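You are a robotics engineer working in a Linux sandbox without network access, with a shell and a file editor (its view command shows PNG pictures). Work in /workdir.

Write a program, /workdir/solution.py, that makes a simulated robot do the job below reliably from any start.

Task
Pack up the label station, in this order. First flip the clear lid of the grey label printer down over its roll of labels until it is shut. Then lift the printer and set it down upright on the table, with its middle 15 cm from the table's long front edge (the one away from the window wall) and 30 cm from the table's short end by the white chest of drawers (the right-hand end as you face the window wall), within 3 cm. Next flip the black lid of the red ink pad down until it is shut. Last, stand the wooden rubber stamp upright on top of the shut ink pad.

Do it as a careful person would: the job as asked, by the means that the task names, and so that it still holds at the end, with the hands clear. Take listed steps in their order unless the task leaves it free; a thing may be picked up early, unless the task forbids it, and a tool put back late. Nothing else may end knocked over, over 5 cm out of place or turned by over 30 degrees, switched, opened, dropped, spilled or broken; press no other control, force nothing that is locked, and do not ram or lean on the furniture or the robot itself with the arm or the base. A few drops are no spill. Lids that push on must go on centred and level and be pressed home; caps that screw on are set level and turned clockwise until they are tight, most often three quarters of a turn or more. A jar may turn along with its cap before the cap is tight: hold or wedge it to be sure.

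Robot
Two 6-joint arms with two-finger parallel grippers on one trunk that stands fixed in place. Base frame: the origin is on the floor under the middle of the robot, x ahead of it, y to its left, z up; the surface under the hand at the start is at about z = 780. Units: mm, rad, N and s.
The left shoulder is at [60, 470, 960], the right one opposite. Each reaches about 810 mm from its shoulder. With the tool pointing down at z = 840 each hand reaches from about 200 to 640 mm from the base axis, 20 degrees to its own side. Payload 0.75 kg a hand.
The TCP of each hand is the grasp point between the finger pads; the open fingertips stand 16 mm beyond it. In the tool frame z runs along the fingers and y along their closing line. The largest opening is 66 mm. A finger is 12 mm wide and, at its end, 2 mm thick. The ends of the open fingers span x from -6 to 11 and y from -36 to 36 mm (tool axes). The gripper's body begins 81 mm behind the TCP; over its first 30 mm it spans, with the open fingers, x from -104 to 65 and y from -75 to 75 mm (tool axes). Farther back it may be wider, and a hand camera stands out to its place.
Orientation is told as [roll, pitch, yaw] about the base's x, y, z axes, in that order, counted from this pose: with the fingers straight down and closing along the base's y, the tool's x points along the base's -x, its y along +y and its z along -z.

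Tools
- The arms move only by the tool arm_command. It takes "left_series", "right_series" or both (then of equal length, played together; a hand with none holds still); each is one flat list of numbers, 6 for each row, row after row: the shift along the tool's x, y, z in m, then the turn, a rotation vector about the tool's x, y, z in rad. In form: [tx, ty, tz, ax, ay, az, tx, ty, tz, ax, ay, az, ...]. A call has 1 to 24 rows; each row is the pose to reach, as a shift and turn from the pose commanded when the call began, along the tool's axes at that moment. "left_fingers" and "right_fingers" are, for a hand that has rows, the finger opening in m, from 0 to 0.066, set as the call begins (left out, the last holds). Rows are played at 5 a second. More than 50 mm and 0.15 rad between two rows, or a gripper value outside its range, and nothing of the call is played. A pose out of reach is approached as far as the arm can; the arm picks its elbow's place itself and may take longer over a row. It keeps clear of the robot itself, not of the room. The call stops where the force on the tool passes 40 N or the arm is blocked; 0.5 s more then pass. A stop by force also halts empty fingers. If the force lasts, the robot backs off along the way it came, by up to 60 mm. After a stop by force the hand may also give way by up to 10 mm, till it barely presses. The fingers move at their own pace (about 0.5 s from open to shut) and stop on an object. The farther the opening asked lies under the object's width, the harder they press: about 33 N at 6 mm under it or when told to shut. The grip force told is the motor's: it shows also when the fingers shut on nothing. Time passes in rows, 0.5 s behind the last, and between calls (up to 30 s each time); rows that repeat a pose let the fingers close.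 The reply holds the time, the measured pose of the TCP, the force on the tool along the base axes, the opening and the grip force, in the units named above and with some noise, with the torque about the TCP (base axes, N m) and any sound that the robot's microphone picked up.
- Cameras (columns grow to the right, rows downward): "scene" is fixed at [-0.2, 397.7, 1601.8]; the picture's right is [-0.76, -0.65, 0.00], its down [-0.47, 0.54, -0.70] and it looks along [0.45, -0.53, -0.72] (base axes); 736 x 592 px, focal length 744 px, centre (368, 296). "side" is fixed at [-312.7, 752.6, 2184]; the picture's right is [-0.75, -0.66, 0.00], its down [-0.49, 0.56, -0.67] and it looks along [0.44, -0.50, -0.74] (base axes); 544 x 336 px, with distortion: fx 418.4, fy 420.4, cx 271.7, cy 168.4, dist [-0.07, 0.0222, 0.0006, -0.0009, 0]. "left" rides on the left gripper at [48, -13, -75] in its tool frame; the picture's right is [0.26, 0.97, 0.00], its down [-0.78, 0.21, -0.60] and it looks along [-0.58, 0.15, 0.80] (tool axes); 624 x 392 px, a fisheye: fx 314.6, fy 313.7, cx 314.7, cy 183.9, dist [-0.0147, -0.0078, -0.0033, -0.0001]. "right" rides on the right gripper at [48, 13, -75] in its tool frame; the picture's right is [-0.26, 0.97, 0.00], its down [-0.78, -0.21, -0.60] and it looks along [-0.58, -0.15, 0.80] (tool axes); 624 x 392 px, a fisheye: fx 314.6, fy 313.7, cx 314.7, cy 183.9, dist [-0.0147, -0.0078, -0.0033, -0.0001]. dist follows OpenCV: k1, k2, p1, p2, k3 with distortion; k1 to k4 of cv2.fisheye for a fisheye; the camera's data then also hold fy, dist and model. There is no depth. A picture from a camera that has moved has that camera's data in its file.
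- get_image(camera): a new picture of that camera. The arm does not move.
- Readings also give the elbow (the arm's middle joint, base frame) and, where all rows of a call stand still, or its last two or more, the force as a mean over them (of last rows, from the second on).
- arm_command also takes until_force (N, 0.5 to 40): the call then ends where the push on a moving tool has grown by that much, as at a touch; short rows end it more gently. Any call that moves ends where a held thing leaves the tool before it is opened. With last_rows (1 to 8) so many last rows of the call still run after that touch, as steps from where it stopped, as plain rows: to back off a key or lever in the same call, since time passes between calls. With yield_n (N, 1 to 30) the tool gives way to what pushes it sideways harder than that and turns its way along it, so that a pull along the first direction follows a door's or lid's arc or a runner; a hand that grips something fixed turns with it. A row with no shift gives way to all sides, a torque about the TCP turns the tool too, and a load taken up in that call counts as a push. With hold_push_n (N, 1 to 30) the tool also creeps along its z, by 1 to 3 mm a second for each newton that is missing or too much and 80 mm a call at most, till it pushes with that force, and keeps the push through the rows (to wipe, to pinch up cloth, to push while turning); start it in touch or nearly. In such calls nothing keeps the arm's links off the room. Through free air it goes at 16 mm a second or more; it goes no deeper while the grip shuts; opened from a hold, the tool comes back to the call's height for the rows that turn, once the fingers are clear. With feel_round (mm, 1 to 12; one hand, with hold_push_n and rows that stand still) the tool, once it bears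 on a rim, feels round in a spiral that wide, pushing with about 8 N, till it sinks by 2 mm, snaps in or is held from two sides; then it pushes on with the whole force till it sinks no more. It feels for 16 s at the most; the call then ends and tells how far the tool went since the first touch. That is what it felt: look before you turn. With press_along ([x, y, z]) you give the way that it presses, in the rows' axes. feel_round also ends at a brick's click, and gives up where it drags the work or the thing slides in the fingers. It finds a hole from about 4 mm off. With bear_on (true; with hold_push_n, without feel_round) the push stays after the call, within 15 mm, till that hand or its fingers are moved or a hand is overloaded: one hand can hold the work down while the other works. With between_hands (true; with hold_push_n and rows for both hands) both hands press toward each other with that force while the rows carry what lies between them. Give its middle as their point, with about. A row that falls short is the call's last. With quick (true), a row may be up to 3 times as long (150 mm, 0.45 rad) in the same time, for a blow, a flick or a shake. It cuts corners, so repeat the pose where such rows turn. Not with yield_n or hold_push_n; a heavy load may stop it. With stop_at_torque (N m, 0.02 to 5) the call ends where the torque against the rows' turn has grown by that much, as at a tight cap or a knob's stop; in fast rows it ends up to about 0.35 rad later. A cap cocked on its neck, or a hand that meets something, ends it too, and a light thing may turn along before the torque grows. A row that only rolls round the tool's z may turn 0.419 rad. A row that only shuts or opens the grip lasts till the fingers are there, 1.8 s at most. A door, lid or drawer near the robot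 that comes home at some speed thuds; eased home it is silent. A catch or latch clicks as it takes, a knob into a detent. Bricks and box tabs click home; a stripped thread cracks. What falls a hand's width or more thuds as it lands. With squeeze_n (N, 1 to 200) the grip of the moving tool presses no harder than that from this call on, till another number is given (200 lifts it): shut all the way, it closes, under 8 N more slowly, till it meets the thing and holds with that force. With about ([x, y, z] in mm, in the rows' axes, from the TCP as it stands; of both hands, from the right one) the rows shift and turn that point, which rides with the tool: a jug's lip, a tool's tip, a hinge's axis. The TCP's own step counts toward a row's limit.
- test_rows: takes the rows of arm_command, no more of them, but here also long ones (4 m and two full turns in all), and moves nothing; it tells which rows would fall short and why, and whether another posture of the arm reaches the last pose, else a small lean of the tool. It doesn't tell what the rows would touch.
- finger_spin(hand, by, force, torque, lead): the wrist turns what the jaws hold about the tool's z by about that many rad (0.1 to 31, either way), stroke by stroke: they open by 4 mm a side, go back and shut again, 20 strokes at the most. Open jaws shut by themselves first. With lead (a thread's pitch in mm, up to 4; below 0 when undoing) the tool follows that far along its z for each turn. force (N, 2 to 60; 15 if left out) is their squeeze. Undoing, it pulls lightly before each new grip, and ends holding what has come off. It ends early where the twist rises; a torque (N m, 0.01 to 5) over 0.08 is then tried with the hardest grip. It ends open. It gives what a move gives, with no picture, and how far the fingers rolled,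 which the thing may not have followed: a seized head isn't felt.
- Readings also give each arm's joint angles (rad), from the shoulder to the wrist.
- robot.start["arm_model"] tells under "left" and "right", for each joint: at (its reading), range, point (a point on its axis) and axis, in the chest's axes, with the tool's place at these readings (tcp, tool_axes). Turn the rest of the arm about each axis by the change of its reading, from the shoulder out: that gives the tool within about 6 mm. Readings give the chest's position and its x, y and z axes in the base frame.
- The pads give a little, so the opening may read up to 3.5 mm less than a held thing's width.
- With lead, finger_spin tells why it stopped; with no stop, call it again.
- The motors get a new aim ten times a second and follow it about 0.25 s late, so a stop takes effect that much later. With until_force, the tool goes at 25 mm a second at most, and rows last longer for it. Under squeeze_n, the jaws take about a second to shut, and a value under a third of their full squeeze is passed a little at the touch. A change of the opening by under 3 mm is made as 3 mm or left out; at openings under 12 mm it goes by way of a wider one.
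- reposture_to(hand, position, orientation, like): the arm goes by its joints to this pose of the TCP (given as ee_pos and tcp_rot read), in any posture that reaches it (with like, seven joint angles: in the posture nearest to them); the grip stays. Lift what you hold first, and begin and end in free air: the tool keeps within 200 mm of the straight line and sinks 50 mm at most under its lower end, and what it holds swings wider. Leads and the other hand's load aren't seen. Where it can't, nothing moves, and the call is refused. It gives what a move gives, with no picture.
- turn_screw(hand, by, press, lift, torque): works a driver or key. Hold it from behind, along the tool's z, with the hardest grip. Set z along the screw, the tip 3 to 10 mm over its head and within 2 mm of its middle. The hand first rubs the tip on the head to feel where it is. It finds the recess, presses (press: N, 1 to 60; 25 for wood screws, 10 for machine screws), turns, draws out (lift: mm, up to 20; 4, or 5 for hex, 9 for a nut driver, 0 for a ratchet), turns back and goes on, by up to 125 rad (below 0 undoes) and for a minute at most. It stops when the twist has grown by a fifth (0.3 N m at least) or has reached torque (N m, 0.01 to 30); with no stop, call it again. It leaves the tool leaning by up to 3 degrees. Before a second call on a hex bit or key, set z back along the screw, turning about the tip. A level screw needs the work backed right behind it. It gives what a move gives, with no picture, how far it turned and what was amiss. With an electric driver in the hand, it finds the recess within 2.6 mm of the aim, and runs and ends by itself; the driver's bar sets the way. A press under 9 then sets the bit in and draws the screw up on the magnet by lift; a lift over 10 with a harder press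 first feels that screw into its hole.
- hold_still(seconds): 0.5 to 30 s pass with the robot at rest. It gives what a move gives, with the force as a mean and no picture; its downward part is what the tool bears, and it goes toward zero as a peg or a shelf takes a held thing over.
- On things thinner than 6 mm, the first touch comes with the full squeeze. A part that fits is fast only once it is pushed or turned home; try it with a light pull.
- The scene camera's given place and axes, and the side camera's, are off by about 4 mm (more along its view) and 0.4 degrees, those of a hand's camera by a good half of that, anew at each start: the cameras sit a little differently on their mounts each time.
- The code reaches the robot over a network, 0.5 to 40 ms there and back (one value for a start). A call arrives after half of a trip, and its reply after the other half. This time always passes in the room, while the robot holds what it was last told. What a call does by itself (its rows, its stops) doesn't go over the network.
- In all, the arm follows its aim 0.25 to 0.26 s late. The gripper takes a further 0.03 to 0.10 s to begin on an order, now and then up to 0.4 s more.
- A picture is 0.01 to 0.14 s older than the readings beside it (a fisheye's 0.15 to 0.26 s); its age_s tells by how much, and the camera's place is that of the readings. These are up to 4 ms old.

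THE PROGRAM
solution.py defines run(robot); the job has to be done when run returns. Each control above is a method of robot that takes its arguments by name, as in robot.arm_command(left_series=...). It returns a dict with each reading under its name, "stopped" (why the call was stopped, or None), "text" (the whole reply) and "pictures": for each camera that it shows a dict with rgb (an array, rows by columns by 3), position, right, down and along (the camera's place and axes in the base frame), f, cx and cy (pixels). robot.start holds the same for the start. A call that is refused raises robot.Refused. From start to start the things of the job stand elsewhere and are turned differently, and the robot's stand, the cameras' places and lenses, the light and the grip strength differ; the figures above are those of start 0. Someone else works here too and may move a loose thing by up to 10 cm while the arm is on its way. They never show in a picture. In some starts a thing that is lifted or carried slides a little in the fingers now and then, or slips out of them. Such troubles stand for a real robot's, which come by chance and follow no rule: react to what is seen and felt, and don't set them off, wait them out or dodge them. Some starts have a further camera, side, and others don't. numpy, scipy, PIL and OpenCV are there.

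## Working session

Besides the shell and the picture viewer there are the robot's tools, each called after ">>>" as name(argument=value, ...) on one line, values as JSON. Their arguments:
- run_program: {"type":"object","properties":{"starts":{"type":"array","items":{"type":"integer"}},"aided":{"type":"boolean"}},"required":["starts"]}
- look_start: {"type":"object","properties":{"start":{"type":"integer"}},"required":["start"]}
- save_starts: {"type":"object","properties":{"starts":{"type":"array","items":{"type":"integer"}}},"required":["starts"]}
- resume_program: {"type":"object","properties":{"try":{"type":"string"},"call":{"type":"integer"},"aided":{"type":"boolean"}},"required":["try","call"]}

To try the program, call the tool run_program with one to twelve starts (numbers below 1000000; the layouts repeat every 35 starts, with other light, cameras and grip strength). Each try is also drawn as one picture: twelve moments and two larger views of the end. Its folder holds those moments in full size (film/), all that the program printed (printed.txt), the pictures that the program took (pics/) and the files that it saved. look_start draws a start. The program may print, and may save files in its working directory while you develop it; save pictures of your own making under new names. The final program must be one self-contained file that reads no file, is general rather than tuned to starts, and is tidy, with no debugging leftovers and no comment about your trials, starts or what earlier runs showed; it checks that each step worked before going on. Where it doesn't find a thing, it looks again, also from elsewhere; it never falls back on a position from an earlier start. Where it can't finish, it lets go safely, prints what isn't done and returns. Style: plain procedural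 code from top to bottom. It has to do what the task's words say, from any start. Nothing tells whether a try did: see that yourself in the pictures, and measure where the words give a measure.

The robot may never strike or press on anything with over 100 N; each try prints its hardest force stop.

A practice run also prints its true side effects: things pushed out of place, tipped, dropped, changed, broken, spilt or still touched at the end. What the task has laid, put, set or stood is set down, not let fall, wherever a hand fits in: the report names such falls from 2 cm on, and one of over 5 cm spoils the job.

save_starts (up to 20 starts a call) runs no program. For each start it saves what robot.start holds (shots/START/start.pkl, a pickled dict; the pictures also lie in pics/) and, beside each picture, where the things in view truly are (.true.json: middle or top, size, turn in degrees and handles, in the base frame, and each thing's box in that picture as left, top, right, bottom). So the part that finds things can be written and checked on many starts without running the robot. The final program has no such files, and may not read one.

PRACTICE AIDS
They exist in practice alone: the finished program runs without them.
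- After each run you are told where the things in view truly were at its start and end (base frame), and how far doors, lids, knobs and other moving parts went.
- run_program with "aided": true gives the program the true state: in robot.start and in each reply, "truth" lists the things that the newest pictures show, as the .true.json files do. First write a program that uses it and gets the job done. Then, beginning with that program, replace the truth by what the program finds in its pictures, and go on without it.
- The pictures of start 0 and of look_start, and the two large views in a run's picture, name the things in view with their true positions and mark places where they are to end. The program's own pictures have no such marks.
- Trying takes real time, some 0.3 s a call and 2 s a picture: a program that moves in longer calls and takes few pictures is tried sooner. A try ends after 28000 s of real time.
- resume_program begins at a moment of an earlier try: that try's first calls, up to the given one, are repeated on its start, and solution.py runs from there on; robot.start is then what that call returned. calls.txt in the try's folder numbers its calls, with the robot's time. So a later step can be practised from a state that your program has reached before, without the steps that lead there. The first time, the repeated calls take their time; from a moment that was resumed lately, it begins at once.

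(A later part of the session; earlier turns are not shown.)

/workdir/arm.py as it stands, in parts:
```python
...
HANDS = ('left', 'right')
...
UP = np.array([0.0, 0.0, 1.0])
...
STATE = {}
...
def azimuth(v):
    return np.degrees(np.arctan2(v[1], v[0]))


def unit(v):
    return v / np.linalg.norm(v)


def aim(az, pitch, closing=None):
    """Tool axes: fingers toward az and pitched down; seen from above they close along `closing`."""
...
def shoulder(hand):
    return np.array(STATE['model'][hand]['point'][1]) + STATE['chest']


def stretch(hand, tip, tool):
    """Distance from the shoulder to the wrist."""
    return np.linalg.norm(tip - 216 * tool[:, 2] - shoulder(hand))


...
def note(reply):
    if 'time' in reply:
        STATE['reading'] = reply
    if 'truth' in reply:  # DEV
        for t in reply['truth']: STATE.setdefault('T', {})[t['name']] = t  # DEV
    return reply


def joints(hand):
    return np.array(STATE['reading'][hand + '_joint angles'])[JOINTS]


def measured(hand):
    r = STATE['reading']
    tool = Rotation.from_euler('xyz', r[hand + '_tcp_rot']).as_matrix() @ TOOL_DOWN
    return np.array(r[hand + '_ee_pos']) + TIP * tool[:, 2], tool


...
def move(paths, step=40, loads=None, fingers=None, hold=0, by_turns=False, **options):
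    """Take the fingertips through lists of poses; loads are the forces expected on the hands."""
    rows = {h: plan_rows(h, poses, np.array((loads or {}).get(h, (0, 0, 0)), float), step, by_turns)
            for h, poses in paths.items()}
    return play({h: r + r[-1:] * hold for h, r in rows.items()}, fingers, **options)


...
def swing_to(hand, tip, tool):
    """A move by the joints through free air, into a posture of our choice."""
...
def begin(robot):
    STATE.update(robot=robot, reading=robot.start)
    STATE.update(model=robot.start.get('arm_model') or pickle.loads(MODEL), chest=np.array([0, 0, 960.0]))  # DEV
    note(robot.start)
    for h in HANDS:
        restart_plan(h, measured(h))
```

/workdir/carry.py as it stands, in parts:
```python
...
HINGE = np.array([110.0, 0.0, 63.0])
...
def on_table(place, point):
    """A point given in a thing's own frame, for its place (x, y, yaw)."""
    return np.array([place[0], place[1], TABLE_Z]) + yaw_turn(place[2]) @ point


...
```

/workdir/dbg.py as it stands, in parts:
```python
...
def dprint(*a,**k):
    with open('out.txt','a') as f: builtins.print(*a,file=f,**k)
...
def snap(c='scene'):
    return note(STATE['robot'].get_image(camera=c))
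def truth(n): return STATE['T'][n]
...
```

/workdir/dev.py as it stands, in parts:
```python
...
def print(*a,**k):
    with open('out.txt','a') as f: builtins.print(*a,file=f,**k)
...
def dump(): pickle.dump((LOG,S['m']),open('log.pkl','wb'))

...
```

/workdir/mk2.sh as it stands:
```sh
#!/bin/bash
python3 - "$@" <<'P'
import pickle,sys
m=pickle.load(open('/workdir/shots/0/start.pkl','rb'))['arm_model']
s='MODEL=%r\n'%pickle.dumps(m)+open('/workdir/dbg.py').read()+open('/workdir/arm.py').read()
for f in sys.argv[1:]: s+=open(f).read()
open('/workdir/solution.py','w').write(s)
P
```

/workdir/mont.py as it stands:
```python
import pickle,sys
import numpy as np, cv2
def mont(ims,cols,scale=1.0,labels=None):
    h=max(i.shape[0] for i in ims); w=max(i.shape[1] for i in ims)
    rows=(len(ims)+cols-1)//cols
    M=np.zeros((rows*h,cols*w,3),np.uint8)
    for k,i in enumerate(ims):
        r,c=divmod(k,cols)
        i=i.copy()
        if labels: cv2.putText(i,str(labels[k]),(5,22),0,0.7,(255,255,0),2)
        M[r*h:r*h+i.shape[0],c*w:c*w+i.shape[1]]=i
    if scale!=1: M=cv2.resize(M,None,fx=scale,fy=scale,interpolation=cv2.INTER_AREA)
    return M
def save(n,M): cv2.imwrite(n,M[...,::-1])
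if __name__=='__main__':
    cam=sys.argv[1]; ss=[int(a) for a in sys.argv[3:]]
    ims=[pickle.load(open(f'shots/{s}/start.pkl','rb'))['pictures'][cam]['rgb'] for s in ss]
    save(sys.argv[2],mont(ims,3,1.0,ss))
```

>>> run_program(starts=[16,1], aided=true)

```text
start 16: the program ran to its end; ended at 36 s after 43 calls; force stops 0; side effects: none; picture: runs/030_start16/film.png
truly, at the start (base frame, mm): printer lid middle [563.0, -15.0, 890.0], turned to 105.0 degrees (shut 0.0, open 105.0); label printer middle [415.0, -15.0, 820.0], turned -90.0 degrees; sorting table top [756.0, 308.0, 780.0], turned -90.0 degrees; ink pad lid middle [498.0, 134.0, 822.0], turned to 100.3 degrees (shut 0.0, open 178.0); rubber stamp middle [396.0, 294.0, 819.0], turned 51.0 degrees; ink pad middle [457.0, 159.0, 787.0], turned -121.0 degrees; printer power switch middle [366.0, 25.0, 859.0], turned to -12.0 degrees (shut -12.0, open 12.0); print key middle [367.0, -55.0, 858.0], slid to -0.0 (shut 0.0, open 3.0); printer lid latch middle [402.0, -60.0, 864.0], slid to -0.0 (shut 0.0, open 6.0); label roll middle [459.0, -15.0, 828.0], turned 0.0 degrees
truly, at the end (base frame, mm): printer lid middle [473.0, -10.0, 868.0], turned to -0.0 degrees (shut 0.0, open 105.0); label printer middle [418.0, -11.0, 820.0], turned -89.0 degrees; sorting table top [756.0, 308.0, 780.0], turned -90.0 degrees; ink pad lid middle [498.0, 134.0, 822.0], turned to 100.3 degrees (shut 0.0, open 178.0); rubber stamp middle [396.0, 294.0, 819.0], turned 51.0 degrees; ink pad middle [457.0, 159.0, 787.0], turned -121.0 degrees; printer lid latch middle [406.0, -56.0, 864.0], slid to -0.0 (shut 0.0, open 6.0); printer power switch middle [369.0, 28.0, 859.0], turned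 to -12.0 degrees (shut -12.0, open 12.0); print key middle [371.0, -52.0, 858.0], slid to -0.0 (shut 0.0, open 3.0); label roll middle [461.0, -11.0, 828.0], turned 0.0 degrees; parcel scale tare button middle [705.0, -51.0, 809.0], slid to -0.0 (shut 0.0, open 2.0); delivery card middle [680.0, -210.0, 780.0], turned -90.0 degrees
truly, parts that move: printer lid turns from 0 (shut) to 105 (open) degrees: 105 at the start, -0 to 105 on the way, -0 at the end; ink pad lid turns from 0 (shut) to 178 (open) degrees: 100.3 at the start, 100.3 to 100.3 on the way, 100.3 at the end; printer power switch turns from -12 (shut) to 12 (open) degrees: -12 at the start, -12 to -12 on the way, -12 at the end; print key slides from 0 (shut) to 3 (open) mm: -0 at the start, -0 to -0 on the way, -0 at the end; printer lid latch slides from 0 (shut) to 6 (open) mm: -0 at the start, -0 to 2.5 on the way, -0 at the end; parcel scale tare button slides from 0 (shut) to 2 (open) mm: -0 at the start, -0 to -0 on the way, -0 at the end

start 1: the program ran to its end; ended at 37 s after 45 calls; force stops 0; side effects: none; picture: runs/030_start1/film.png
truly, at the start (base frame, mm): printer lid middle [582.0, -67.0, 890.0], turned to 105.0 degrees (shut 0.0, open 105.0); label printer middle [434.0, -67.0, 820.0], turned -90.0 degrees; sorting table top [706.0, 258.0, 780.0], turned -90.0 degrees; ink pad lid middle [358.0, 158.0, 822.0], turned to 100.3 degrees (shut 0.0, open 178.0); rubber stamp middle [522.0, 164.0, 819.0], turned -88.0 degrees; ink pad middle [383.0, 117.0, 787.0], turned 31.0 degrees; printer power switch middle [385.0, -27.0, 859.0], turned to -12.0 degrees (shut -12.0, open 12.0); print key middle [386.0, -107.0, 858.0], slid to -0.0 (shut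 0.0, open 3.0); printer lid latch middle [421.0, -112.0, 864.0], slid to -0.0 (shut 0.0, open 6.0); label roll middle [478.0, -67.0, 828.0], turned 0.0 degrees; mailing bag middle [665.0, 241.0, 793.0], turned -164.0 degrees
truly, at the end (base frame, mm): printer lid middle [490.0, -65.0, 868.0], turned to -0.0 degrees (shut 0.0, open 105.0); label printer middle [435.0, -66.0, 820.0], turned -89.0 degrees; sorting table top [706.0, 258.0, 780.0], turned -90.0 degrees; ink pad lid middle [358.0, 158.0, 822.0], turned to 100.3 degrees (shut 0.0, open 178.0); rubber stamp middle [522.0, 164.0, 819.0], turned -88.0 degrees; ink pad middle [383.0, 117.0, 787.0], turned 31.0 degrees; printer power switch middle [385.0, -27.0, 859.0], turned to -12.0 degrees (shut -12.0, open 12.0); printer lid latch middle [423.0, -111.0, 864.0], slid to -0.0 (shut 0.0, open 6.0); print key middle [388.0, -107.0, 858.0], slid to -0.0 (shut 0.0, open 3.0); label roll middle [478.0, -65.0, 828.0], turned 1.0 degrees; parcel scale tare button middle [655.0, -101.0, 809.0], slid to -0.0 (shut 0.0, open 2.0); delivery card middle [630.0, -260.0, 780.0], turned -90.0 degrees; parcel scale middle [770.0, -20.0, 794.0], turned -90.0 degrees; mailing bag middle [665.0, 241.0, 793.0], turned -164.0 degrees
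truly, parts that move: printer lid turns from 0 (shut) to 105 (open) degrees: 105 at the start, -0 to 105 on the way, -0 at the end; ink pad lid turns from 0 (shut) to 178 (open) degrees: 100.3 at the start, 100.3 to 100.3 on the way, 100.3 at the end; printer power switch turns from -12 (shut) to 12 (open) degrees: -12 at the start, -12 to -12 on the way, -12 at the end; print key slides from 0 (shut) to 3 (open) mm: -0 at the start, -0 to -0 on the way, -0 at the end; printer lid latch slides from 0 (shut) to 6 (open) mm: -0 at the start, -0 to 0.5 on the way, -0 at the end; parcel scale tare button slides from 0 (shut) to 2 (open) mm: -0 at the start, -0 to -0 on the way, -0 at the end; clear key slides from 0 (shut) to 3 (open) mm: -0 at the start, -0 to -0 on the way, -0 at the end
```

```bash
cd /workdir; for d in runs/030*; do echo $d; cut -c1-200 $d/out.txt; done
```

```text
runs/030_start1
swept  tip  455  -83  895 d444 e -1  -1   0 F-13 -13  -1 lag -4  -1  21  21  -7 -19 w0.0 g21 
7.5 
pr0    tip  456  -83  886 d442 e  0  -1   1 F  2   1   7 lag -1   1   4  -2  -3   6 w0.0 g21 
4.8 
pr0    tip  456  -83  885 d441 e -0  -1   4 F  2   3   8 lag -1  -6   5  -1  -2   5 w0.0 g21 
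4.1 
  >> ['heard: click']
pr3    tip  454  -83  877 d441 e -2  -1  -2 F -1  -2  10 lag  1  -7   0  -3  -1   1 w0.0 g21 
-0.0 heard: click
above  tip  424  -63  895 d484 e -1   0  -0 F  2   5   7 lag  1   4  -0   8   1  -3 w65.5 g0 
down   tip  431  -63  869 d483 e -0   0   1 F  2   5   6 lag  2   5  -3  11   7  -8 w65.5 g0 
shut   tip  432  -67  866 d480 e -0  -0  -2 F 10  19  -5 lag  3  45   3  -1   1   6 w0.0 g21  P  435  -66  820 yaw 1 tilt 0 FL,FR,RL,RR  -0  -0  -0  -0
up94   tip  436  -62  893 d483 e  4   4  19 F -0  -1  -9 lag  3  48  15   1   2   9 w0.0 g21  P  435  -66  820 yaw 1 tilt 0 FL,FR,RL,RR  -0  -0  -0  -0
up100  tip  437  -62  900 d484 e  5   4  20 F -1   0  -9 lag  3  48  15  -4   2   8 w0.0 g21  P  435  -66  820 yaw 1 tilt 0 FL,FR,RL,RR  -0  -0  -0  -0
up106  tip  437  -62  907 d486 e  5   4  21 F -1  -0 -10 lag  3  49  12  -1   2   5 w0.0 g21  P  435  -66  820 yaw 1 tilt 0 FL,FR,RL,RR  -0  -0  -0  -0
up112  tip  437  -62  913 d488 e  5   4  21 F -1  -2  -9 lag  3  51   9  -2   4   5 w0.0 g21  P  435  -66  820 yaw 1 tilt 0 FL,FR,RL,RR  -0  -0  -0  -0
up118  tip  437  -62  918 d489 e  5   4  20 F -0  -1 -10 lag  3  50  11  -2   2   7 w0.0 g21  P  435  -66  820 yaw 1 tilt 0 FL,FR,RL,RR  -0  -0  -0  -0
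up124  tip  437  -62  925 d491 e  5   4  21 F -1  -2 -10 lag  3  49   9  -1   4   4 w0.0 g21  P  435  -66  820 yaw 1 tilt 0 FL,FR,RL,RR  -0  -0  -0  -0
up130  tip  437  -62  931 d492 e  5   4  21 F -2  -2 -10 lag  3  50   9  -1   3   4 w0.0 g21  P  435  -66  820 yaw 1 tilt 0 FL,FR,RL,RR  -0  -0  -0  -0
open   tip  432  -65  867 d480 e  0   1  -1 F  1   5   5 lag  2   8  -0   3  -1  -1 w61.6 g0  P  435  -66  820 yaw 1 tilt 0 FL,FR,RL,RR  -0  -0  -0  -0
off    tip  416  -67  957 d496 e  1  -1  -3 F  1  -2  -9 lag -4  47  15   2  -4  -1 w61.6 g0  P  435  -66  820 yaw 1 tilt 0 FL,FR,RL,RR  -0  -0  -0  -0
runs/030_start16
swept  tip  439  -31  895 d469 e  2  -1  -0 F-10 -12  -0 lag -6   5  14  13  -8 -15 w0.0 g22 
6.8 
pr0    tip  437  -31  888 d466 e  0  -1   3 F -2  -4   7 lag -2  -3   4  -2  -3   2 w0.0 g22 
2.8 
  >> ['heard: click']
pr0    tip  437  -30  883 d465 e -0  -0   2 F  1  -0   8 lag -1   0   1  -5   5   6 w0.0 g22 
-0.0 heard: click
above  tip  403  -11  894 d521 e -2   1  -1 F  0   2   6 lag  2   6  -1  11   5  -8 w66.0 g0 
down   tip  409  -12  876 d518 e -2   0   8 F -4   5  15 lag 10  -7  -1   3  18  -8 w66.0 g0 
shut   tip  412  -14  876 d516 e  0   1   8 F  1   8   1 lag  5  35  -4   4  12  -5 w0.0 g22  P  418  -11  820 yaw 1 tilt 0 FL,FR,RL,RR  -0  -0  -0  -0
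up94   tip  417  -10  899 d520 e  5   5  25 F  0   1  -9 lag  2  49   5   9   5  -4 w0.0 g22  P  418  -11  820 yaw 1 tilt 0 FL,FR,RL,RR  -0  -0  -0  -0
up100  tip  418  -10  904 d521 e  6   5  24 F -0  -0  -9 lag  2  52   9   1  -2   3 w0.0 g22  P  418  -11  820 yaw 1 tilt 0 FL,FR,RL,RR  -0  -0  -0  -0
up106  tip  418  -11  910 d521 e  6   4  24 F -0   0  -9 lag  2  49  13   2  -4   3 w0.0 g22  P  418  -11  820 yaw 1 tilt 0 FL,FR,RL,RR  -0  -0  -0  -0
up112  tip  418  -11  916 d523 e  6   4  24 F -0  -0  -8 lag  2  50  12   1  -2   5 w0.0 g22  P  418  -11  820 yaw 1 tilt 0 FL,FR,RL,RR  -0  -0  -0  -0
up118  tip  418  -12  921 d523 e  6   3  23 F  1   1  -8 lag  2  48  15   1  -3   8 w0.0 g22  P  418  -11  820 yaw 1 tilt 0 FL,FR,RL,RR  -0  -0  -0  -0
up124  tip  417  -11  929 d524 e  5   4  25 F  2   4  -7 lag  2  47  15   3  -3   4 w0.0 g22  P  418  -11  820 yaw 1 tilt 0 FL,FR,RL,RR  -0  -0  -0  -0
up130  tip  417  -11  934 d526 e  5   4  24 F  1   0  -9 lag  2  49  12   3  -4   4 w0.0 g22  P  418  -11  820 yaw 1 tilt 0 FL,FR,RL,RR  -0  -0  -0  -0
open   tip  410   -8  875 d516 e -2   7   7 F -2   9  10 lag 12  -5  -1  -3  -9  -4 w60.9 g0  P  418  -11  820 yaw 1 tilt 0 FL,FR,RL,RR  -0  -0  -0  -0
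off    tip  398  -16  958 d531 e  3  -1  -2 F  2   0  -8 lag -2  48  18   2  -8   4 w61.6 g0  P  418  -11  820 yaw 1 tilt 0 FL,FR,RL,RR  -0  -0  -0  -0
```

```bash
cd /workdir; cat > pm2.py <<'P'
import sys,glob,cv2,numpy as np
from mont import *
# pm2.py 'runglob' 'pattern' idx cols scale box
ims=[];names=[]
box=[int(a) for a in sys.argv[6].split(',')] if len(sys.argv)>6 else None
for d in sorted(glob.glob('runs/'+sys.argv[1])):
    fs=sorted(glob.glob(f'{d}/{sys.argv[2]}'))
    if sys.argv[3]!='-': fs=[fs[int(i)] for i in sys.argv[3].split(',') if -len(fs)<=int(i)<len(fs)]
    for f in fs:
        i=cv2.imread(f)[...,::-1]
        if box: i=i[box[1]:box[3],box[0]:box[2]]
        sc=float(sys.argv[5])
        ims.append(cv2.resize((255*(i/255.)**0.75).astype(np.uint8),None,fx=sc,fy=sc,interpolation=cv2.INTER_AREA if sc<1 else cv2.INTER_CUBIC)); names.append(d.split('start')[1]+' '+f.split('/')[-1][:-4])
save('v/a.png',mont(ims,int(sys.argv[4]),1,names))
P
python3 pm2.py '030*' 'pics/*right.png' 1,2,3 3 1.2 130,0,500,260
```

```text
(no output)
```

View /workdir/v/a.png

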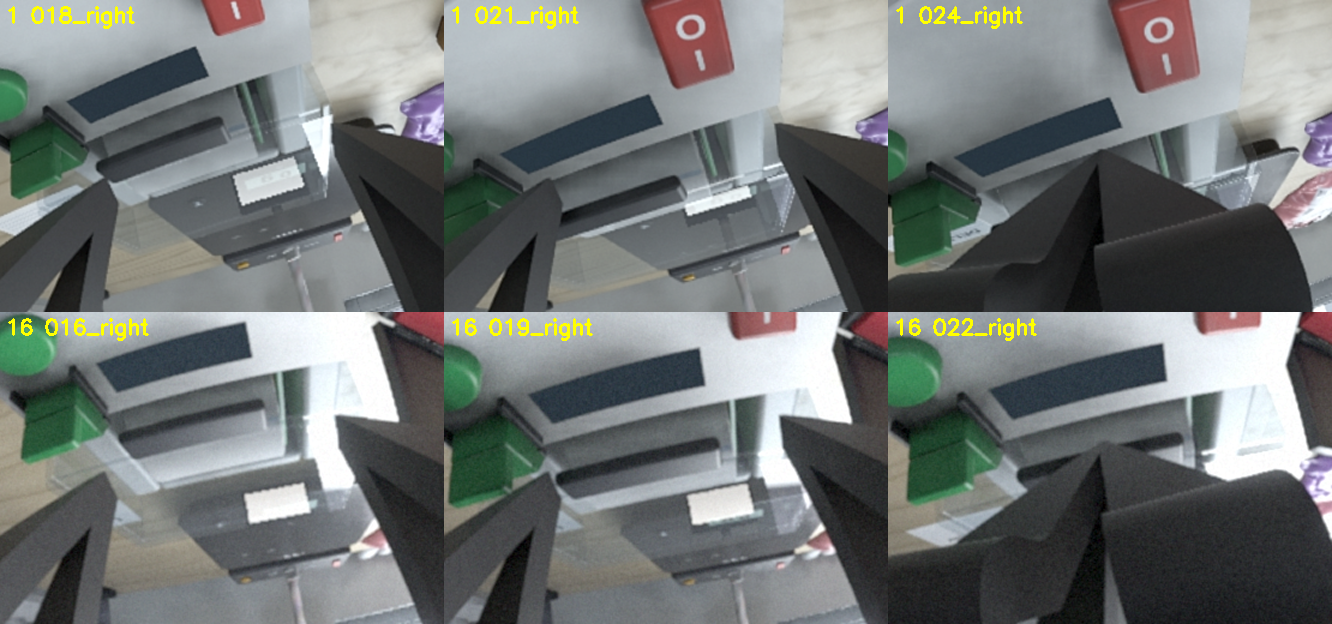

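```bash
cd /workdir; cat mont.py crop.py; python3 - <<'P'
import cv2,numpy as np
from mont import *
ims=[cv2.resize(cv2.imread(f'shots/{s}/pics/000_scene.png')[...,::-1],None,fx=0.5,fy=0.5,interpolation=cv2.INTER_AREA) for s in range(20)]
save('v/a.png',mont(ims,5,1,[str(s) for s in range(20)]))
ims=[cv2.resize(cv2.imread(f'shots/{s}/pics/000_scene.png')[...,::-1],None,fx=0.5,fy=0.5,interpolation=cv2.INTER_AREA) for s in range(20,40)]
save('v/b.png',mont(ims,5,1,[str(s) for s in range(20,40)]))
P
```

```text
import pickle,sys
import numpy as np, cv2
def mont(ims,cols,scale=1.0,labels=None):
    h=max(i.shape[0] for i in ims); w=max(i.shape[1] for i in ims)
    rows=(len(ims)+cols-1)//cols
    M=np.zeros((rows*h,cols*w,3),np.uint8)
    for k,i in enumerate(ims):
        r,c=divmod(k,cols)
        i=i.copy()
        if labels: cv2.putText(i,str(labels[k]),(5,22),0,0.7,(255,255,0),2)
        M[r*h:r*h+i.shape[0],c*w:c*w+i.shape[1]]=i
    if scale!=1: M=cv2.resize(M,None,fx=scale,fy=scale,interpolation=cv2.INTER_AREA)
    return M
def save(n,M): cv2.imwrite(n,M[...,::-1])
if __name__=='__main__':
    cam=sys.argv[1]; ss=[int(a) for a in sys.argv[3:]]
    ims=[pickle.load(open(f'shots/{s}/start.pkl','rb'))['pictures'][cam]['rgb'] for s in ss]
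    save(sys.argv[2],mont(ims,3,1.0,ss))
import pickle,json,sys
import numpy as np, cv2
from mont import *
name=sys.argv[1].split(','); out=sys.argv[2]
ims=[];L=[]
for s in sys.argv[3:]:
    im=pickle.load(open(f'shots/{s}/start.pkl','rb'))['pictures']['scene']['rgb']
    T={t['name']:t for t in json.load(open(f'shots/{s}/pics/000_scene.true.json'))['things']}
    b=np.array([T[n]['box'] for n in name if n in T]); 
    c=np.array([b[:,0].min()+b[:,2].max(),b[:,1].min()+b[:,3].max()])/2; r=max(b[:,2].max()-b[:,0].min(),b[:,3].max()-b[:,1].min())/2+8
    k=300/r
    A=np.array([[k,0,300-k*c[0]],[0,k,300-k*c[1]]])
    w=cv2.warpAffine(im,A,(600,600),flags=cv2.INTER_CUBIC)
    w=(255*(w/255.)**0.7).astype(np.uint8)
    ims.append(w);L.append(s)
save(out,mont(ims,3,1,L))
```

View /workdir/v/a.png

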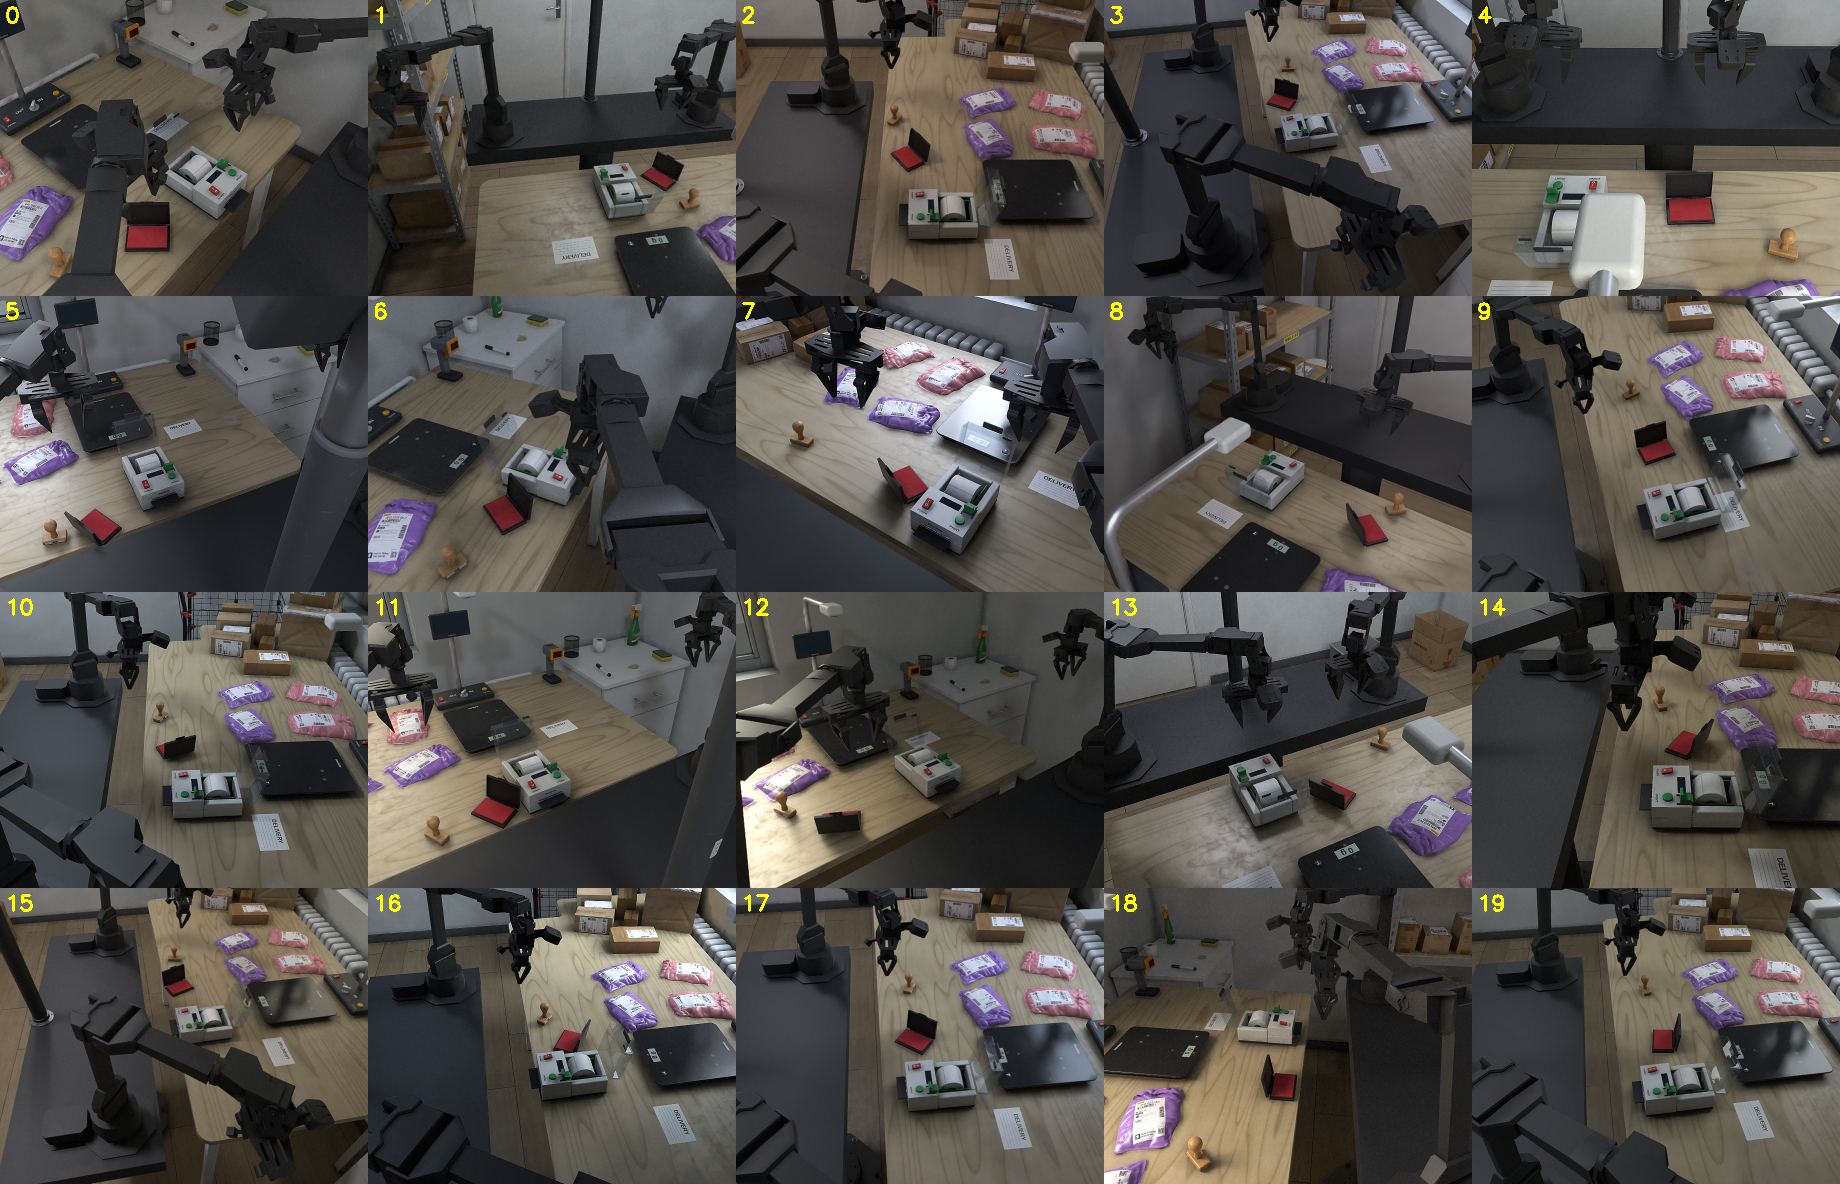

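View /workdir/v/b.png

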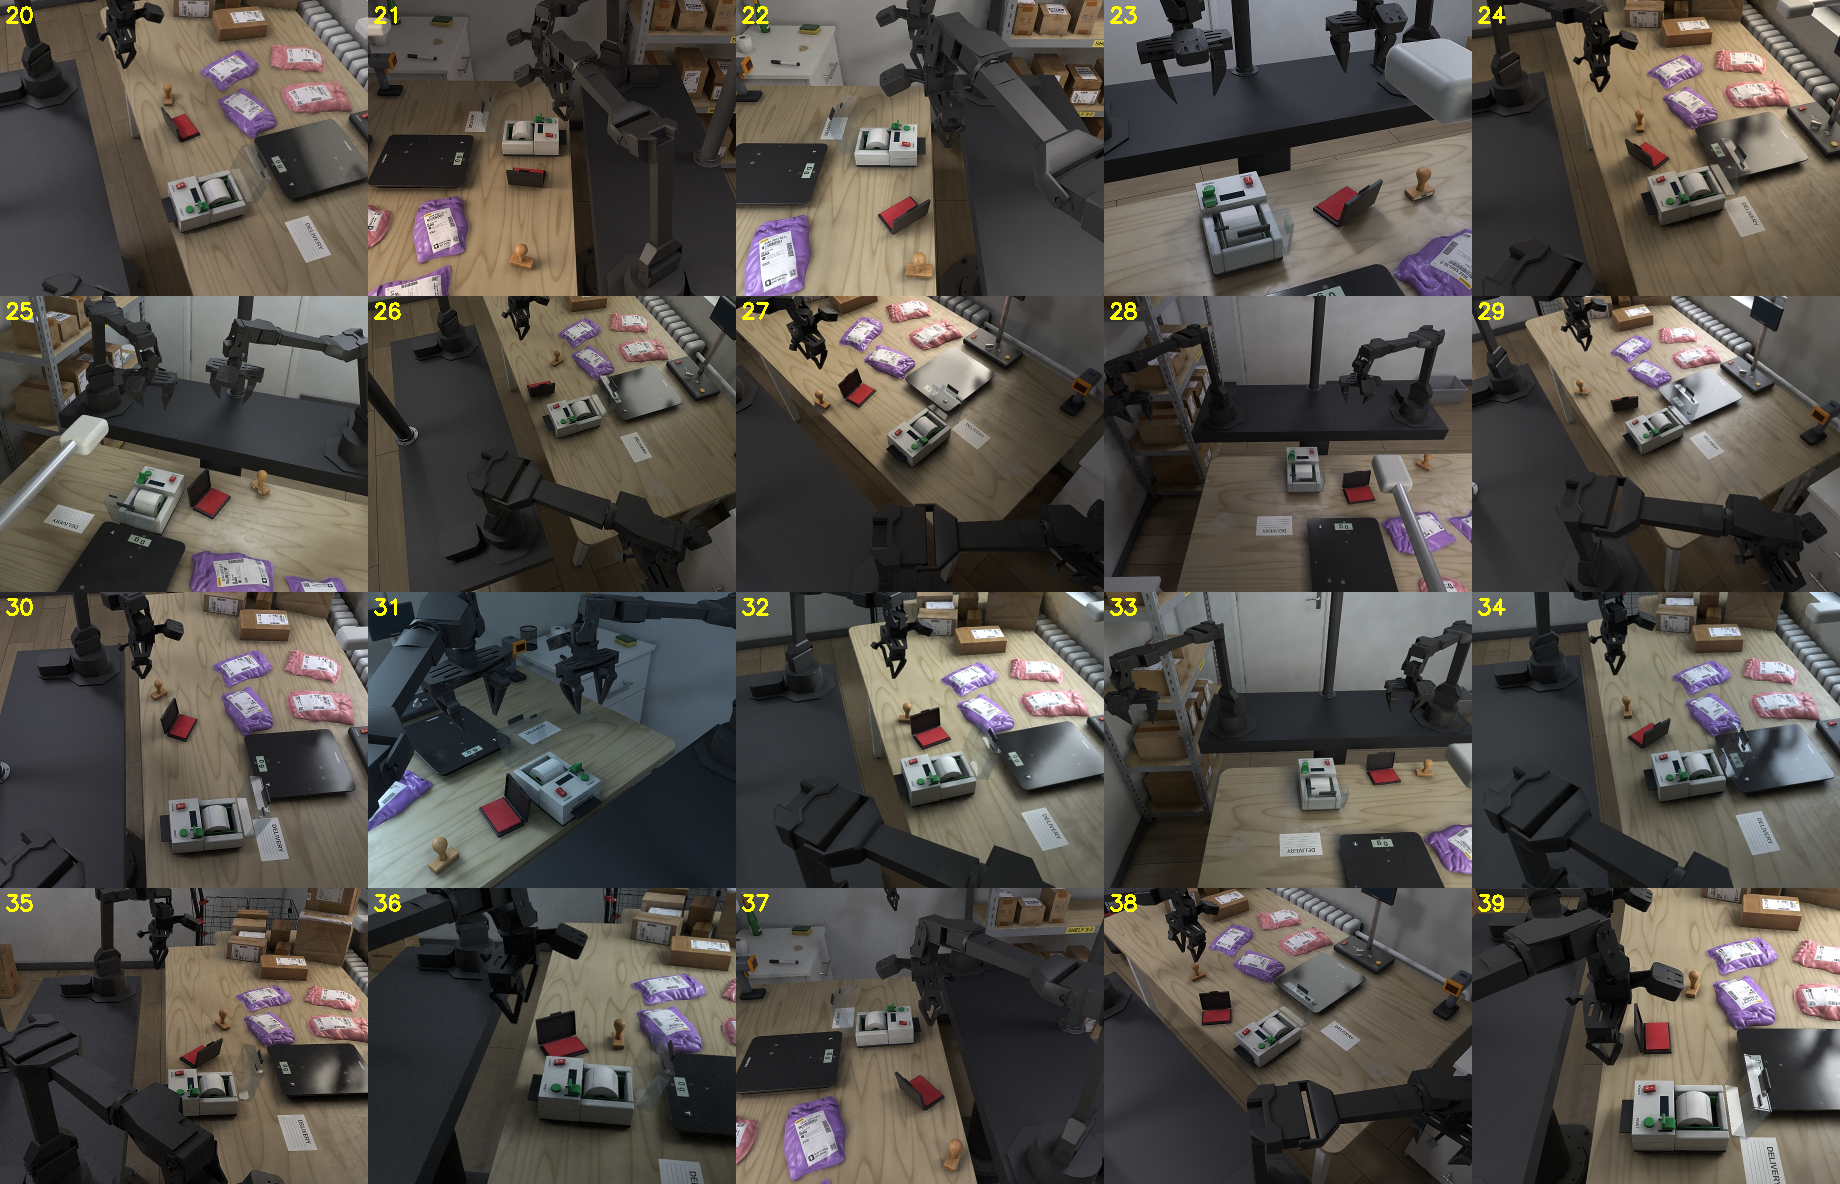

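```bash
cd /workdir; cat > t6.py <<'P'
import json
def tplace(n='label printer',d=90.):
    snap(); t=truth(n); return np.array([*t['centre'][:2],t['yaw']+d])
LOG=[]
def shot(h,tag):
    note(STATE['robot'].hold_still(seconds=0.5)); r=STATE['reading']
    snap(); p=snap(h)['pictures'][h]
    LOG.append(dict(tag=tag,hand=h,pic=p,truth=dict(STATE['T']),tool=measured(h),q=joints(h),width=r[h+'_grip_width']))
def fixed(tag):
    for c in STATE['robot'].start['pictures']:
        if c not in HANDS:
            p=snap(c)['pictures'][c]; LOG.append(dict(tag=tag,hand=c,pic=p,truth=dict(STATE['T'])))
def shut(place):
    at = lambda *offset: on_table(place, HINGE + offset)
    sweep, press = aim(68 + place[2], 42), aim(50 + place[2], 55)
    swing_to('right', at(40, -150, 170), sweep)
    arc = [at(88 * -np.cos(a) + 40 * np.sin(a), -35, 88 * np.sin(a) + 40 * np.cos(a) + 5)
           for a in np.radians([100, 85, 70, 55, 40, 25, 10])]
    move({'right': [(at(90, -100, 80), sweep), (at(90, -35, 80), sweep)]}, fingers={'right': 0})
    move({'right': [(p, sweep) for p in arc] + [(at(-88, -15, 52), press)]}, step=15)
    for z,f in ((42,0),(38,0),(36,3),(36,6),(36,9),(36,12),(36,15)):
        move({'right': [(at(-88, -15, z), press)]}, step=6, loads={'right': (0, 0, f)})
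        if 'click' in STATE['heard']: break
    move({'right': [(at(-88, -15, 70), press), (at(-120, -15, 130), press)]},fingers={'right':66})
def down(h,tip):
    az=azimuth(tip-shoulder(h))
    return next((t for t in [aim(az,p) for p in range(88,30,-2)] if stretch(h,tip,t)<535))
def run(robot):
    begin(robot)
    swing_to('left',np.array([330,400,1040.]),aim(-10,80))
    H='right'; p=tplace(); at=lambda x,y,z: on_table(p,[x,y,z])
    swing_to(H,at(-70,-110,220),down(H,at(-70,-110,220))); shot(H,'open'); fixed('open')
    shut(p); p=tplace()
    swing_to(H,at(-70,-10,170),aim(0,75)); shot(H,'tab far')
    move({H:[(at(-30,0,135),aim(0,75))]}); shot(H,'tab near')
    move({H:[(at(-30,0,135),aim(0,50))]}); shot(H,'tab near flat')
    move({H:[(at(-60,0,160),aim(0,50))]}); shot(H,'tab far flat')
    swing_to(H,np.array([250,-560,1030.]),aim(50,90)); shot(H,'corner')
    move({H:[(np.array([330,-400,1050.]),aim(-100,90))]}); shot(H,'corner2')
    move({H:[(np.array([400,-520,1030.]),aim(0,88))]}); shot(H,'corner3'); fixed('shut')
    H='left'; p=tplace('ink pad',0); c=at(0,0,0); out=unit((c-shoulder(H))*[1,1,0])
    t=c-70*out+170*UP; swing_to(H,t,down(H,t)); shot(H,'pad far')
    t=c-30*out+120*UP; move({H:[(t,down(H,t))]}); shot(H,'pad near')
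    R=down(H,c+40*out+20*UP)
    move({H:[(at(0,80,125),R)]},fingers={H:0}); move({H:[(at(0,80,62),R)]},step=20)
    for v,z in ((55,62),(42,62),(30,62),(15,58),(0,48),(-10,35),(-15,22),(-15,14)):
        move({H:[(at(0,v,z),R)]},step=6); snap(); dprint(v,z,truth('ink pad lid')['now'],truth('ink pad')['centre'],truth('ink pad')['yaw'],truth('ink pad')['tilt'],STATE['heard'])
    move({H:[(at(0,-15,60),R)]},step=20); t=c-70*out+170*UP;  move({H:[(t,down(H,t))]},fingers={H:66}); shot(H,'padshut far')
    t=c-30*out+90*UP; move({H:[(t,down(H,t))]}); shot(H,'padshut near'); move({H:[(t+80*UP,down(H,t+80*UP))]})
    p=tplace('rubber stamp',0); c=at(0,0,0); out=unit((c-shoulder(H))*[1,1,0])
    t=c-50*out+170*UP; move({H:[(t,down(H,t))]}); shot(H,'stamp far')
    t=c-10*out+110*UP; move({H:[(t,down(H,t))]}); shot(H,'stamp near')
    move({H:[(t+80*UP,down(H,t+80*UP))]}); swing_to('left',np.array([330,480,1040.]),aim(0,80)); fixed('end')
    pickle.dump(LOG,open('log.pkl','wb'))
P
./mk2.sh carry.py t6.py
```

```text
(no output)
```

>>> run_program(starts=[12,16,31,1], aided=true)

```text
start 12: the program ran to its end; ended at 68 s after 95 calls; force stops 0; side effects: none; picture: runs/031_start12/film.png
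truly, at the start (base frame, mm): printer lid middle [553.0, -125.0, 890.0], turned to 105.0 degrees (shut 0.0, open 105.0); label printer middle [405.0, -125.0, 820.0], turned -90.0 degrees; sorting table top [706.0, 257.0, 780.0], turned -90.0 degrees; ink pad lid middle [345.0, 214.0, 822.0], turned to 100.3 degrees (shut 0.0, open 178.0); rubber stamp middle [515.0, 308.0, 819.0], turned -153.0 degrees; ink pad middle [389.0, 192.0, 787.0], turned 63.0 degrees; printer power switch middle [356.0, -85.0, 859.0], turned to -12.0 degrees (shut -12.0, open 12.0); print key middle [357.0, -165.0, 858.0], slid to -0.0 (shut 0.0, open 3.0); printer lid latch middle [392.0, -170.0, 864.0], slid to -0.0 (shut 0.0, open 6.0); label roll middle [449.0, -125.0, 828.0], turned 0.0 degrees; mailing bag middle [665.0, 241.0, 793.0], turned -164.0 degrees
truly, at the end (base frame, mm): printer lid middle [460.0, -125.0, 868.0], turned to -0.0 degrees (shut 0.0, open 105.0); label printer middle [405.0, -125.0, 820.0], turned -90.0 degrees; sorting table top [706.0, 257.0, 780.0], turned -90.0 degrees; ink pad lid middle [387.0, 193.0, 794.0], turned to -0.0 degrees (shut 0.0, open 178.0); rubber stamp middle [515.0, 308.0, 819.0], turned -153.0 degrees; ink pad middle [388.0, 193.0, 787.0], turned 63.0 degrees; printer lid latch middle [392.0, -170.0, 864.0], slid to -0.0 (shut 0.0, open 6.0); print key middle [357.0, -165.0, 858.0], slid to -0.0 (shut 0.0, open 3.0); delivery card middle [630.0, -260.0, 780.0], turned -90.0 degrees
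truly, parts that move: printer lid turns from 0 (shut) to 105 (open) degrees: 105 at the start, -0 to 105 on the way, -0 at the end; ink pad lid turns from 0 (shut) to 178 (open) degrees: 100.3 at the start, -0 to 100.3 on the way, -0 at the end; printer power switch turns from -12 (shut) to 12 (open) degrees: -12 at the start, -12 to -12 on the way, -12 at the end; print key slides from 0 (shut) to 3 (open) mm: -0 at the start, -0 to -0 on the way, -0 at the end; printer lid latch slides from 0 (shut) to 6 (open) mm: -0 at the start, -0 to 3.6 on the way, -0 at the end; parcel scale tare button slides from 0 (shut) to 2 (open) mm: -0 at the start, -0 to -0 on the way, -0 at the end; clear key slides from 0 (shut) to 3 (open) mm: -0 at the start, -0 to -0 on the way, -0 at the end

start 16: the program ran to its end; ended at 69 s after 95 calls; force stops 0; side effects: none; picture: runs/031_start16/film.png
truly, at the start (base frame, mm): printer lid middle [563.0, -15.0, 890.0], turned to 105.0 degrees (shut 0.0, open 105.0); label printer middle [415.0, -15.0, 820.0], turned -90.0 degrees; sorting table top [756.0, 308.0, 780.0], turned -90.0 degrees; ink pad lid middle [498.0, 134.0, 822.0], turned to 100.3 degrees (shut 0.0, open 178.0); rubber stamp middle [396.0, 294.0, 819.0], turned 51.0 degrees; ink pad middle [457.0, 159.0, 787.0], turned -121.0 degrees; printer power switch middle [366.0, 25.0, 859.0], turned to -12.0 degrees (shut -12.0, open 12.0); print key middle [367.0, -55.0, 858.0], slid to -0.0 (shut 0.0, open 3.0); printer lid latch middle [402.0, -60.0, 864.0], slid to -0.0 (shut 0.0, open 6.0); label roll middle [459.0, -15.0, 828.0], turned 0.0 degrees
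truly, at the end (base frame, mm): printer lid middle [470.0, -14.0, 868.0], turned to -0.0 degrees (shut 0.0, open 105.0); label printer middle [415.0, -14.0, 820.0], turned -90.0 degrees; sorting table top [756.0, 308.0, 780.0], turned -90.0 degrees; ink pad lid middle [458.0, 158.0, 794.0], turned to -0.0 degrees (shut 0.0, open 178.0); rubber stamp middle [396.0, 294.0, 819.0], turned 51.0 degrees; ink pad middle [457.0, 159.0, 787.0], turned -121.0 degrees
truly, parts that move: printer lid turns from 0 (shut) to 105 (open) degrees: 105 at the start, -0 to 105 on the way, -0 at the end; ink pad lid turns from 0 (shut) to 178 (open) degrees: 100.3 at the start, -0 to 100.3 on the way, -0 at the end; printer power switch turns from -12 (shut) to 12 (open) degrees: -12 at the start, -12 to -12 on the way, -12 at the end; print key slides from 0 (shut) to 3 (open) mm: -0 at the start, -0 to -0 on the way, -0 at the end; printer lid latch slides from 0 (shut) to 6 (open) mm: -0 at the start, -0 to 2.4 on the way, -0 at the end; parcel scale tare button slides from 0 (shut) to 2 (open) mm: -0 at the start, -0 to -0 on the way, -0 at the end

start 31: the program ran to its end; ended at 71 s after 95 calls; force stops 1, the hardest at 47 N; side effects: none; picture: runs/031_start31/film.png
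truly, at the start (base frame, mm): printer lid middle [459.0, -46.0, 890.0], turned to 105.0 degrees (shut 0.0, open 105.0); label printer middle [311.0, -46.0, 820.0], turned -90.0 degrees; sorting table top [656.0, 308.0, 780.0], turned -90.0 degrees; ink pad lid middle [350.0, 58.0, 822.0], turned to 100.3 degrees (shut 0.0, open 178.0); rubber stamp middle [332.0, 274.0, 819.0], turned 99.0 degrees; ink pad middle [358.0, 106.0, 787.0], turned 171.0 degrees; printer lid latch middle [298.0, -91.0, 864.0], slid to -0.0 (shut 0.0, open 6.0); print key middle [263.0, -86.0, 858.0], slid to -0.0 (shut 0.0, open 3.0); printer power switch middle [262.0, -6.0, 859.0], turned to -12.0 degrees (shut -12.0, open 12.0); label roll middle [355.0, -46.0, 828.0], turned 0.0 degrees; parcel scale tare button middle [605.0, -51.0, 809.0], slid to -0.0 (shut 0.0, open 2.0); delivery card middle [580.0, -210.0, 780.0], turned -90.0 degrees
truly, at the end (base frame, mm): printer lid middle [366.0, -46.0, 868.0], turned to -0.0 degrees (shut 0.0, open 105.0); label printer middle [311.0, -46.0, 820.0], turned -90.0 degrees; sorting table top [656.0, 308.0, 780.0], turned -90.0 degrees; ink pad lid middle [359.0, 90.0, 794.0], turned to -0.0 degrees (shut 0.0, open 178.0); rubber stamp middle [332.0, 274.0, 819.0], turned 99.0 degrees; ink pad middle [359.0, 91.0, 787.0], turned 173.0 degrees; mailing bag middle [647.0, 525.0, 795.0], turned -70.0 degrees; mailing bag middle [615.0, 291.0, 793.0], turned -164.0 degrees; delivery card middle [580.0, -210.0, 780.0], turned -90.0 degrees
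truly, parts that move: printer lid turns from 0 (shut) to 105 (open) degrees: 105 at the start, -0 to 105 on the way, -0 at the end; ink pad lid turns from 0 (shut) to 178 (open) degrees: 100.3 at the start, -0 to 100.3 on the way, -0 at the end; printer lid latch slides from 0 (shut) to 6 (open) mm: -0 at the start, -0 to 2.9 on the way, -0 at the end; print key slides from 0 (shut) to 3 (open) mm: -0 at the start, -0 to -0 on the way, -0 at the end; printer power switch turns from -12 (shut) to 12 (open) degrees: -12 at the start, -12 to -12 on the way, -12 at the end; parcel scale tare button slides from 0 (shut) to 2 (open) mm: -0 at the start, -0 to -0 on the way, -0 at the end

start 1: the program ran to its end; ended at 70 s after 96 calls; force stops 0; side effects: none; picture: runs/031_start1/film.png
truly, at the start (base frame, mm): printer lid middle [582.0, -67.0, 890.0], turned to 105.0 degrees (shut 0.0, open 105.0); label printer middle [434.0, -67.0, 820.0], turned -90.0 degrees; sorting table top [706.0, 258.0, 780.0], turned -90.0 degrees; ink pad lid middle [358.0, 158.0, 822.0], turned to 100.3 degrees (shut 0.0, open 178.0); rubber stamp middle [522.0, 164.0, 819.0], turned -88.0 degrees; ink pad middle [383.0, 117.0, 787.0], turned 31.0 degrees; printer power switch middle [385.0, -27.0, 859.0], turned to -12.0 degrees (shut -12.0, open 12.0); print key middle [386.0, -107.0, 858.0], slid to -0.0 (shut 0.0, open 3.0); printer lid latch middle [421.0, -112.0, 864.0], slid to -0.0 (shut 0.0, open 6.0); label roll middle [478.0, -67.0, 828.0], turned 0.0 degrees; mailing bag middle [665.0, 241.0, 793.0], turned -164.0 degrees
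truly, at the end (base frame, mm): printer lid middle [490.0, -65.0, 868.0], turned to -0.0 degrees (shut 0.0, open 105.0); label printer middle [435.0, -66.0, 820.0], turned -89.0 degrees; ink pad lid middle [342.0, 75.0, 794.0], turned to -0.0 degrees (shut 0.0, open 178.0); rubber stamp middle [522.0, 164.0, 819.0], turned -88.0 degrees; ink pad middle [343.0, 74.0, 787.0], turned 19.0 degrees; delivery card middle [630.0, -260.0, 780.0], turned -90.0 degrees
truly, parts that move: printer lid turns from 0 (shut) to 105 (open) degrees: 105 at the start, -0 to 105 on the way, -0 at the end; ink pad lid turns from 0 (shut) to 178 (open) degrees: 100.3 at the start, -0 to 104.5 on the way, -0 at the end; printer power switch turns from -12 (shut) to 12 (open) degrees: -12 at the start, -12 to -12 on the way, -12 at the end; print key slides from 0 (shut) to 3 (open) mm: -0 at the start, -0 to -0 on the way, -0 at the end; printer lid latch slides from 0 (shut) to 6 (open) mm: -0 at the start, -0 to 2.2 on the way, -0 at the end; parcel scale tare button slides from 0 (shut) to 2 (open) mm: -0 at the start, -0 to -0 on the way, -0 at the end; clear key slides from 0 (shut) to 3 (open) mm: -0 at the start, -0 to -0 on the way, -0 at the end
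```

```bash
cd /workdir; for d in runs/031*; do echo $d; cut -c1-200 $d/out.txt; done; python3 - <<'P'
import pickle,numpy as np,cv2
from mont import *
L=pickle.load(open('runs/031_start12/log.pkl','rb'))
print({k:(v if k!='rgb' else v.shape) for k,v in L[0]['pic'].items()})
L=[l for l in L if l['hand'] in('left','right')]
save('v/a.png',mont([l['pic']['rgb'] for l in L],4,0.75,[l['tag'] for l in L]))
P
```

```text
runs/031_start1
  >> ['heard: click']
55 62 104.5 [343.0, 75.0, 787.0] 19.0 0 
42 62 99.4 [343.0, 73.0, 787.0] 18.0 0 
30 62 89.3 [343.0, 73.0, 787.0] 18.0 0 
15 58 76.8 [343.0, 73.0, 787.0] 18.0 0 
0 48 58.9 [343.0, 73.0, 787.0] 18.0 0 
-10 35 6.7 [343.0, 73.0, 787.0] 18.0 0 
  >> ['heard: thud']
-15 22 -0.0 [343.0, 73.0, 787.0] 18.0 0 heard: thud
-15 14 -0.0 [344.0, 73.0, 787.0] 18.0 0 
runs/031_start12
  >> ['heard: click']
55 62 90.1 [389.0, 192.0, 787.0] 63.0 0 
42 62 79.8 [389.0, 192.0, 787.0] 63.0 0 
30 62 69.8 [389.0, 192.0, 787.0] 63.0 0 
15 58 54.4 [389.0, 192.0, 787.0] 63.0 0 
  >> ['heard: thud']
0 48 -0.0 [389.0, 192.0, 787.0] 63.0 0 heard: thud
-10 35 -0.0 [389.0, 192.0, 787.0] 63.0 0 
-15 22 -0.0 [389.0, 192.0, 787.0] 63.0 0 
-15 14 -0.0 [389.0, 192.0, 787.0] 63.0 0 
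runs/031_start16
  >> ['heard: click']
55 62 86.0 [457.0, 159.0, 787.0] -121.0 0 
42 62 75.7 [457.0, 159.0, 787.0] -121.0 0 
30 62 63.8 [457.0, 159.0, 787.0] -121.0 0 
15 58 48.4 [457.0, 159.0, 787.0] -121.0 0 
  >> ['heard: thud']
0 48 -0.0 [457.0, 159.0, 787.0] -121.0 0 heard: thud
-10 35 -0.0 [457.0, 159.0, 787.0] -121.0 0 
-15 22 -0.0 [457.0, 159.0, 787.0] -121.0 0 
-15 14 -0.0 [457.0, 159.0, 787.0] -121.0 0 
runs/031_start31
  >> ['heard: click']
  >> ['stopped in row 4 (left hand): the force on the tool passed its limit at 47 N (the readings are from after the stop); the commanded pose is now the mea']
55 62 100.3 [358.0, 106.0, 787.0] 171.0 0 
42 62 98.5 [358.0, 106.0, 787.0] 171.0 0 
30 62 89.7 [358.0, 106.0, 787.0] 171.0 0 
15 58 77.9 [359.0, 106.0, 787.0] 171.0 0 
  >> ['heard: thud']
0 48 -0.0 [359.0, 91.0, 787.0] 173.0 0 heard: thud
-10 35 -0.0 [359.0, 91.0, 787.0] 173.0 0 
-15 22 -0.0 [359.0, 91.0, 787.0] 173.0 0 
-15 14 -0.0 [359.0, 91.0, 787.0] 173.0 0 
{'position': array([ 291.4, -256.8, 1079. ]), 'right': array([-0.4325,  0.9016, -0.0018]), 'down': array([0.7249, 0.3489, 0.594 ]), 'along': array([ 0.5362,  0.2556, -0.8045]), 'f': 314.6, 'cx': 314.7, 'cy': 183.9, 'fy': 313.7, 'dist': array([-0.0147, -0.0078, -0.0033, -0.0001]), 'model': 'fisheye', 'age_s': 0.175, 'rgb': (392, 624, 3)}
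```

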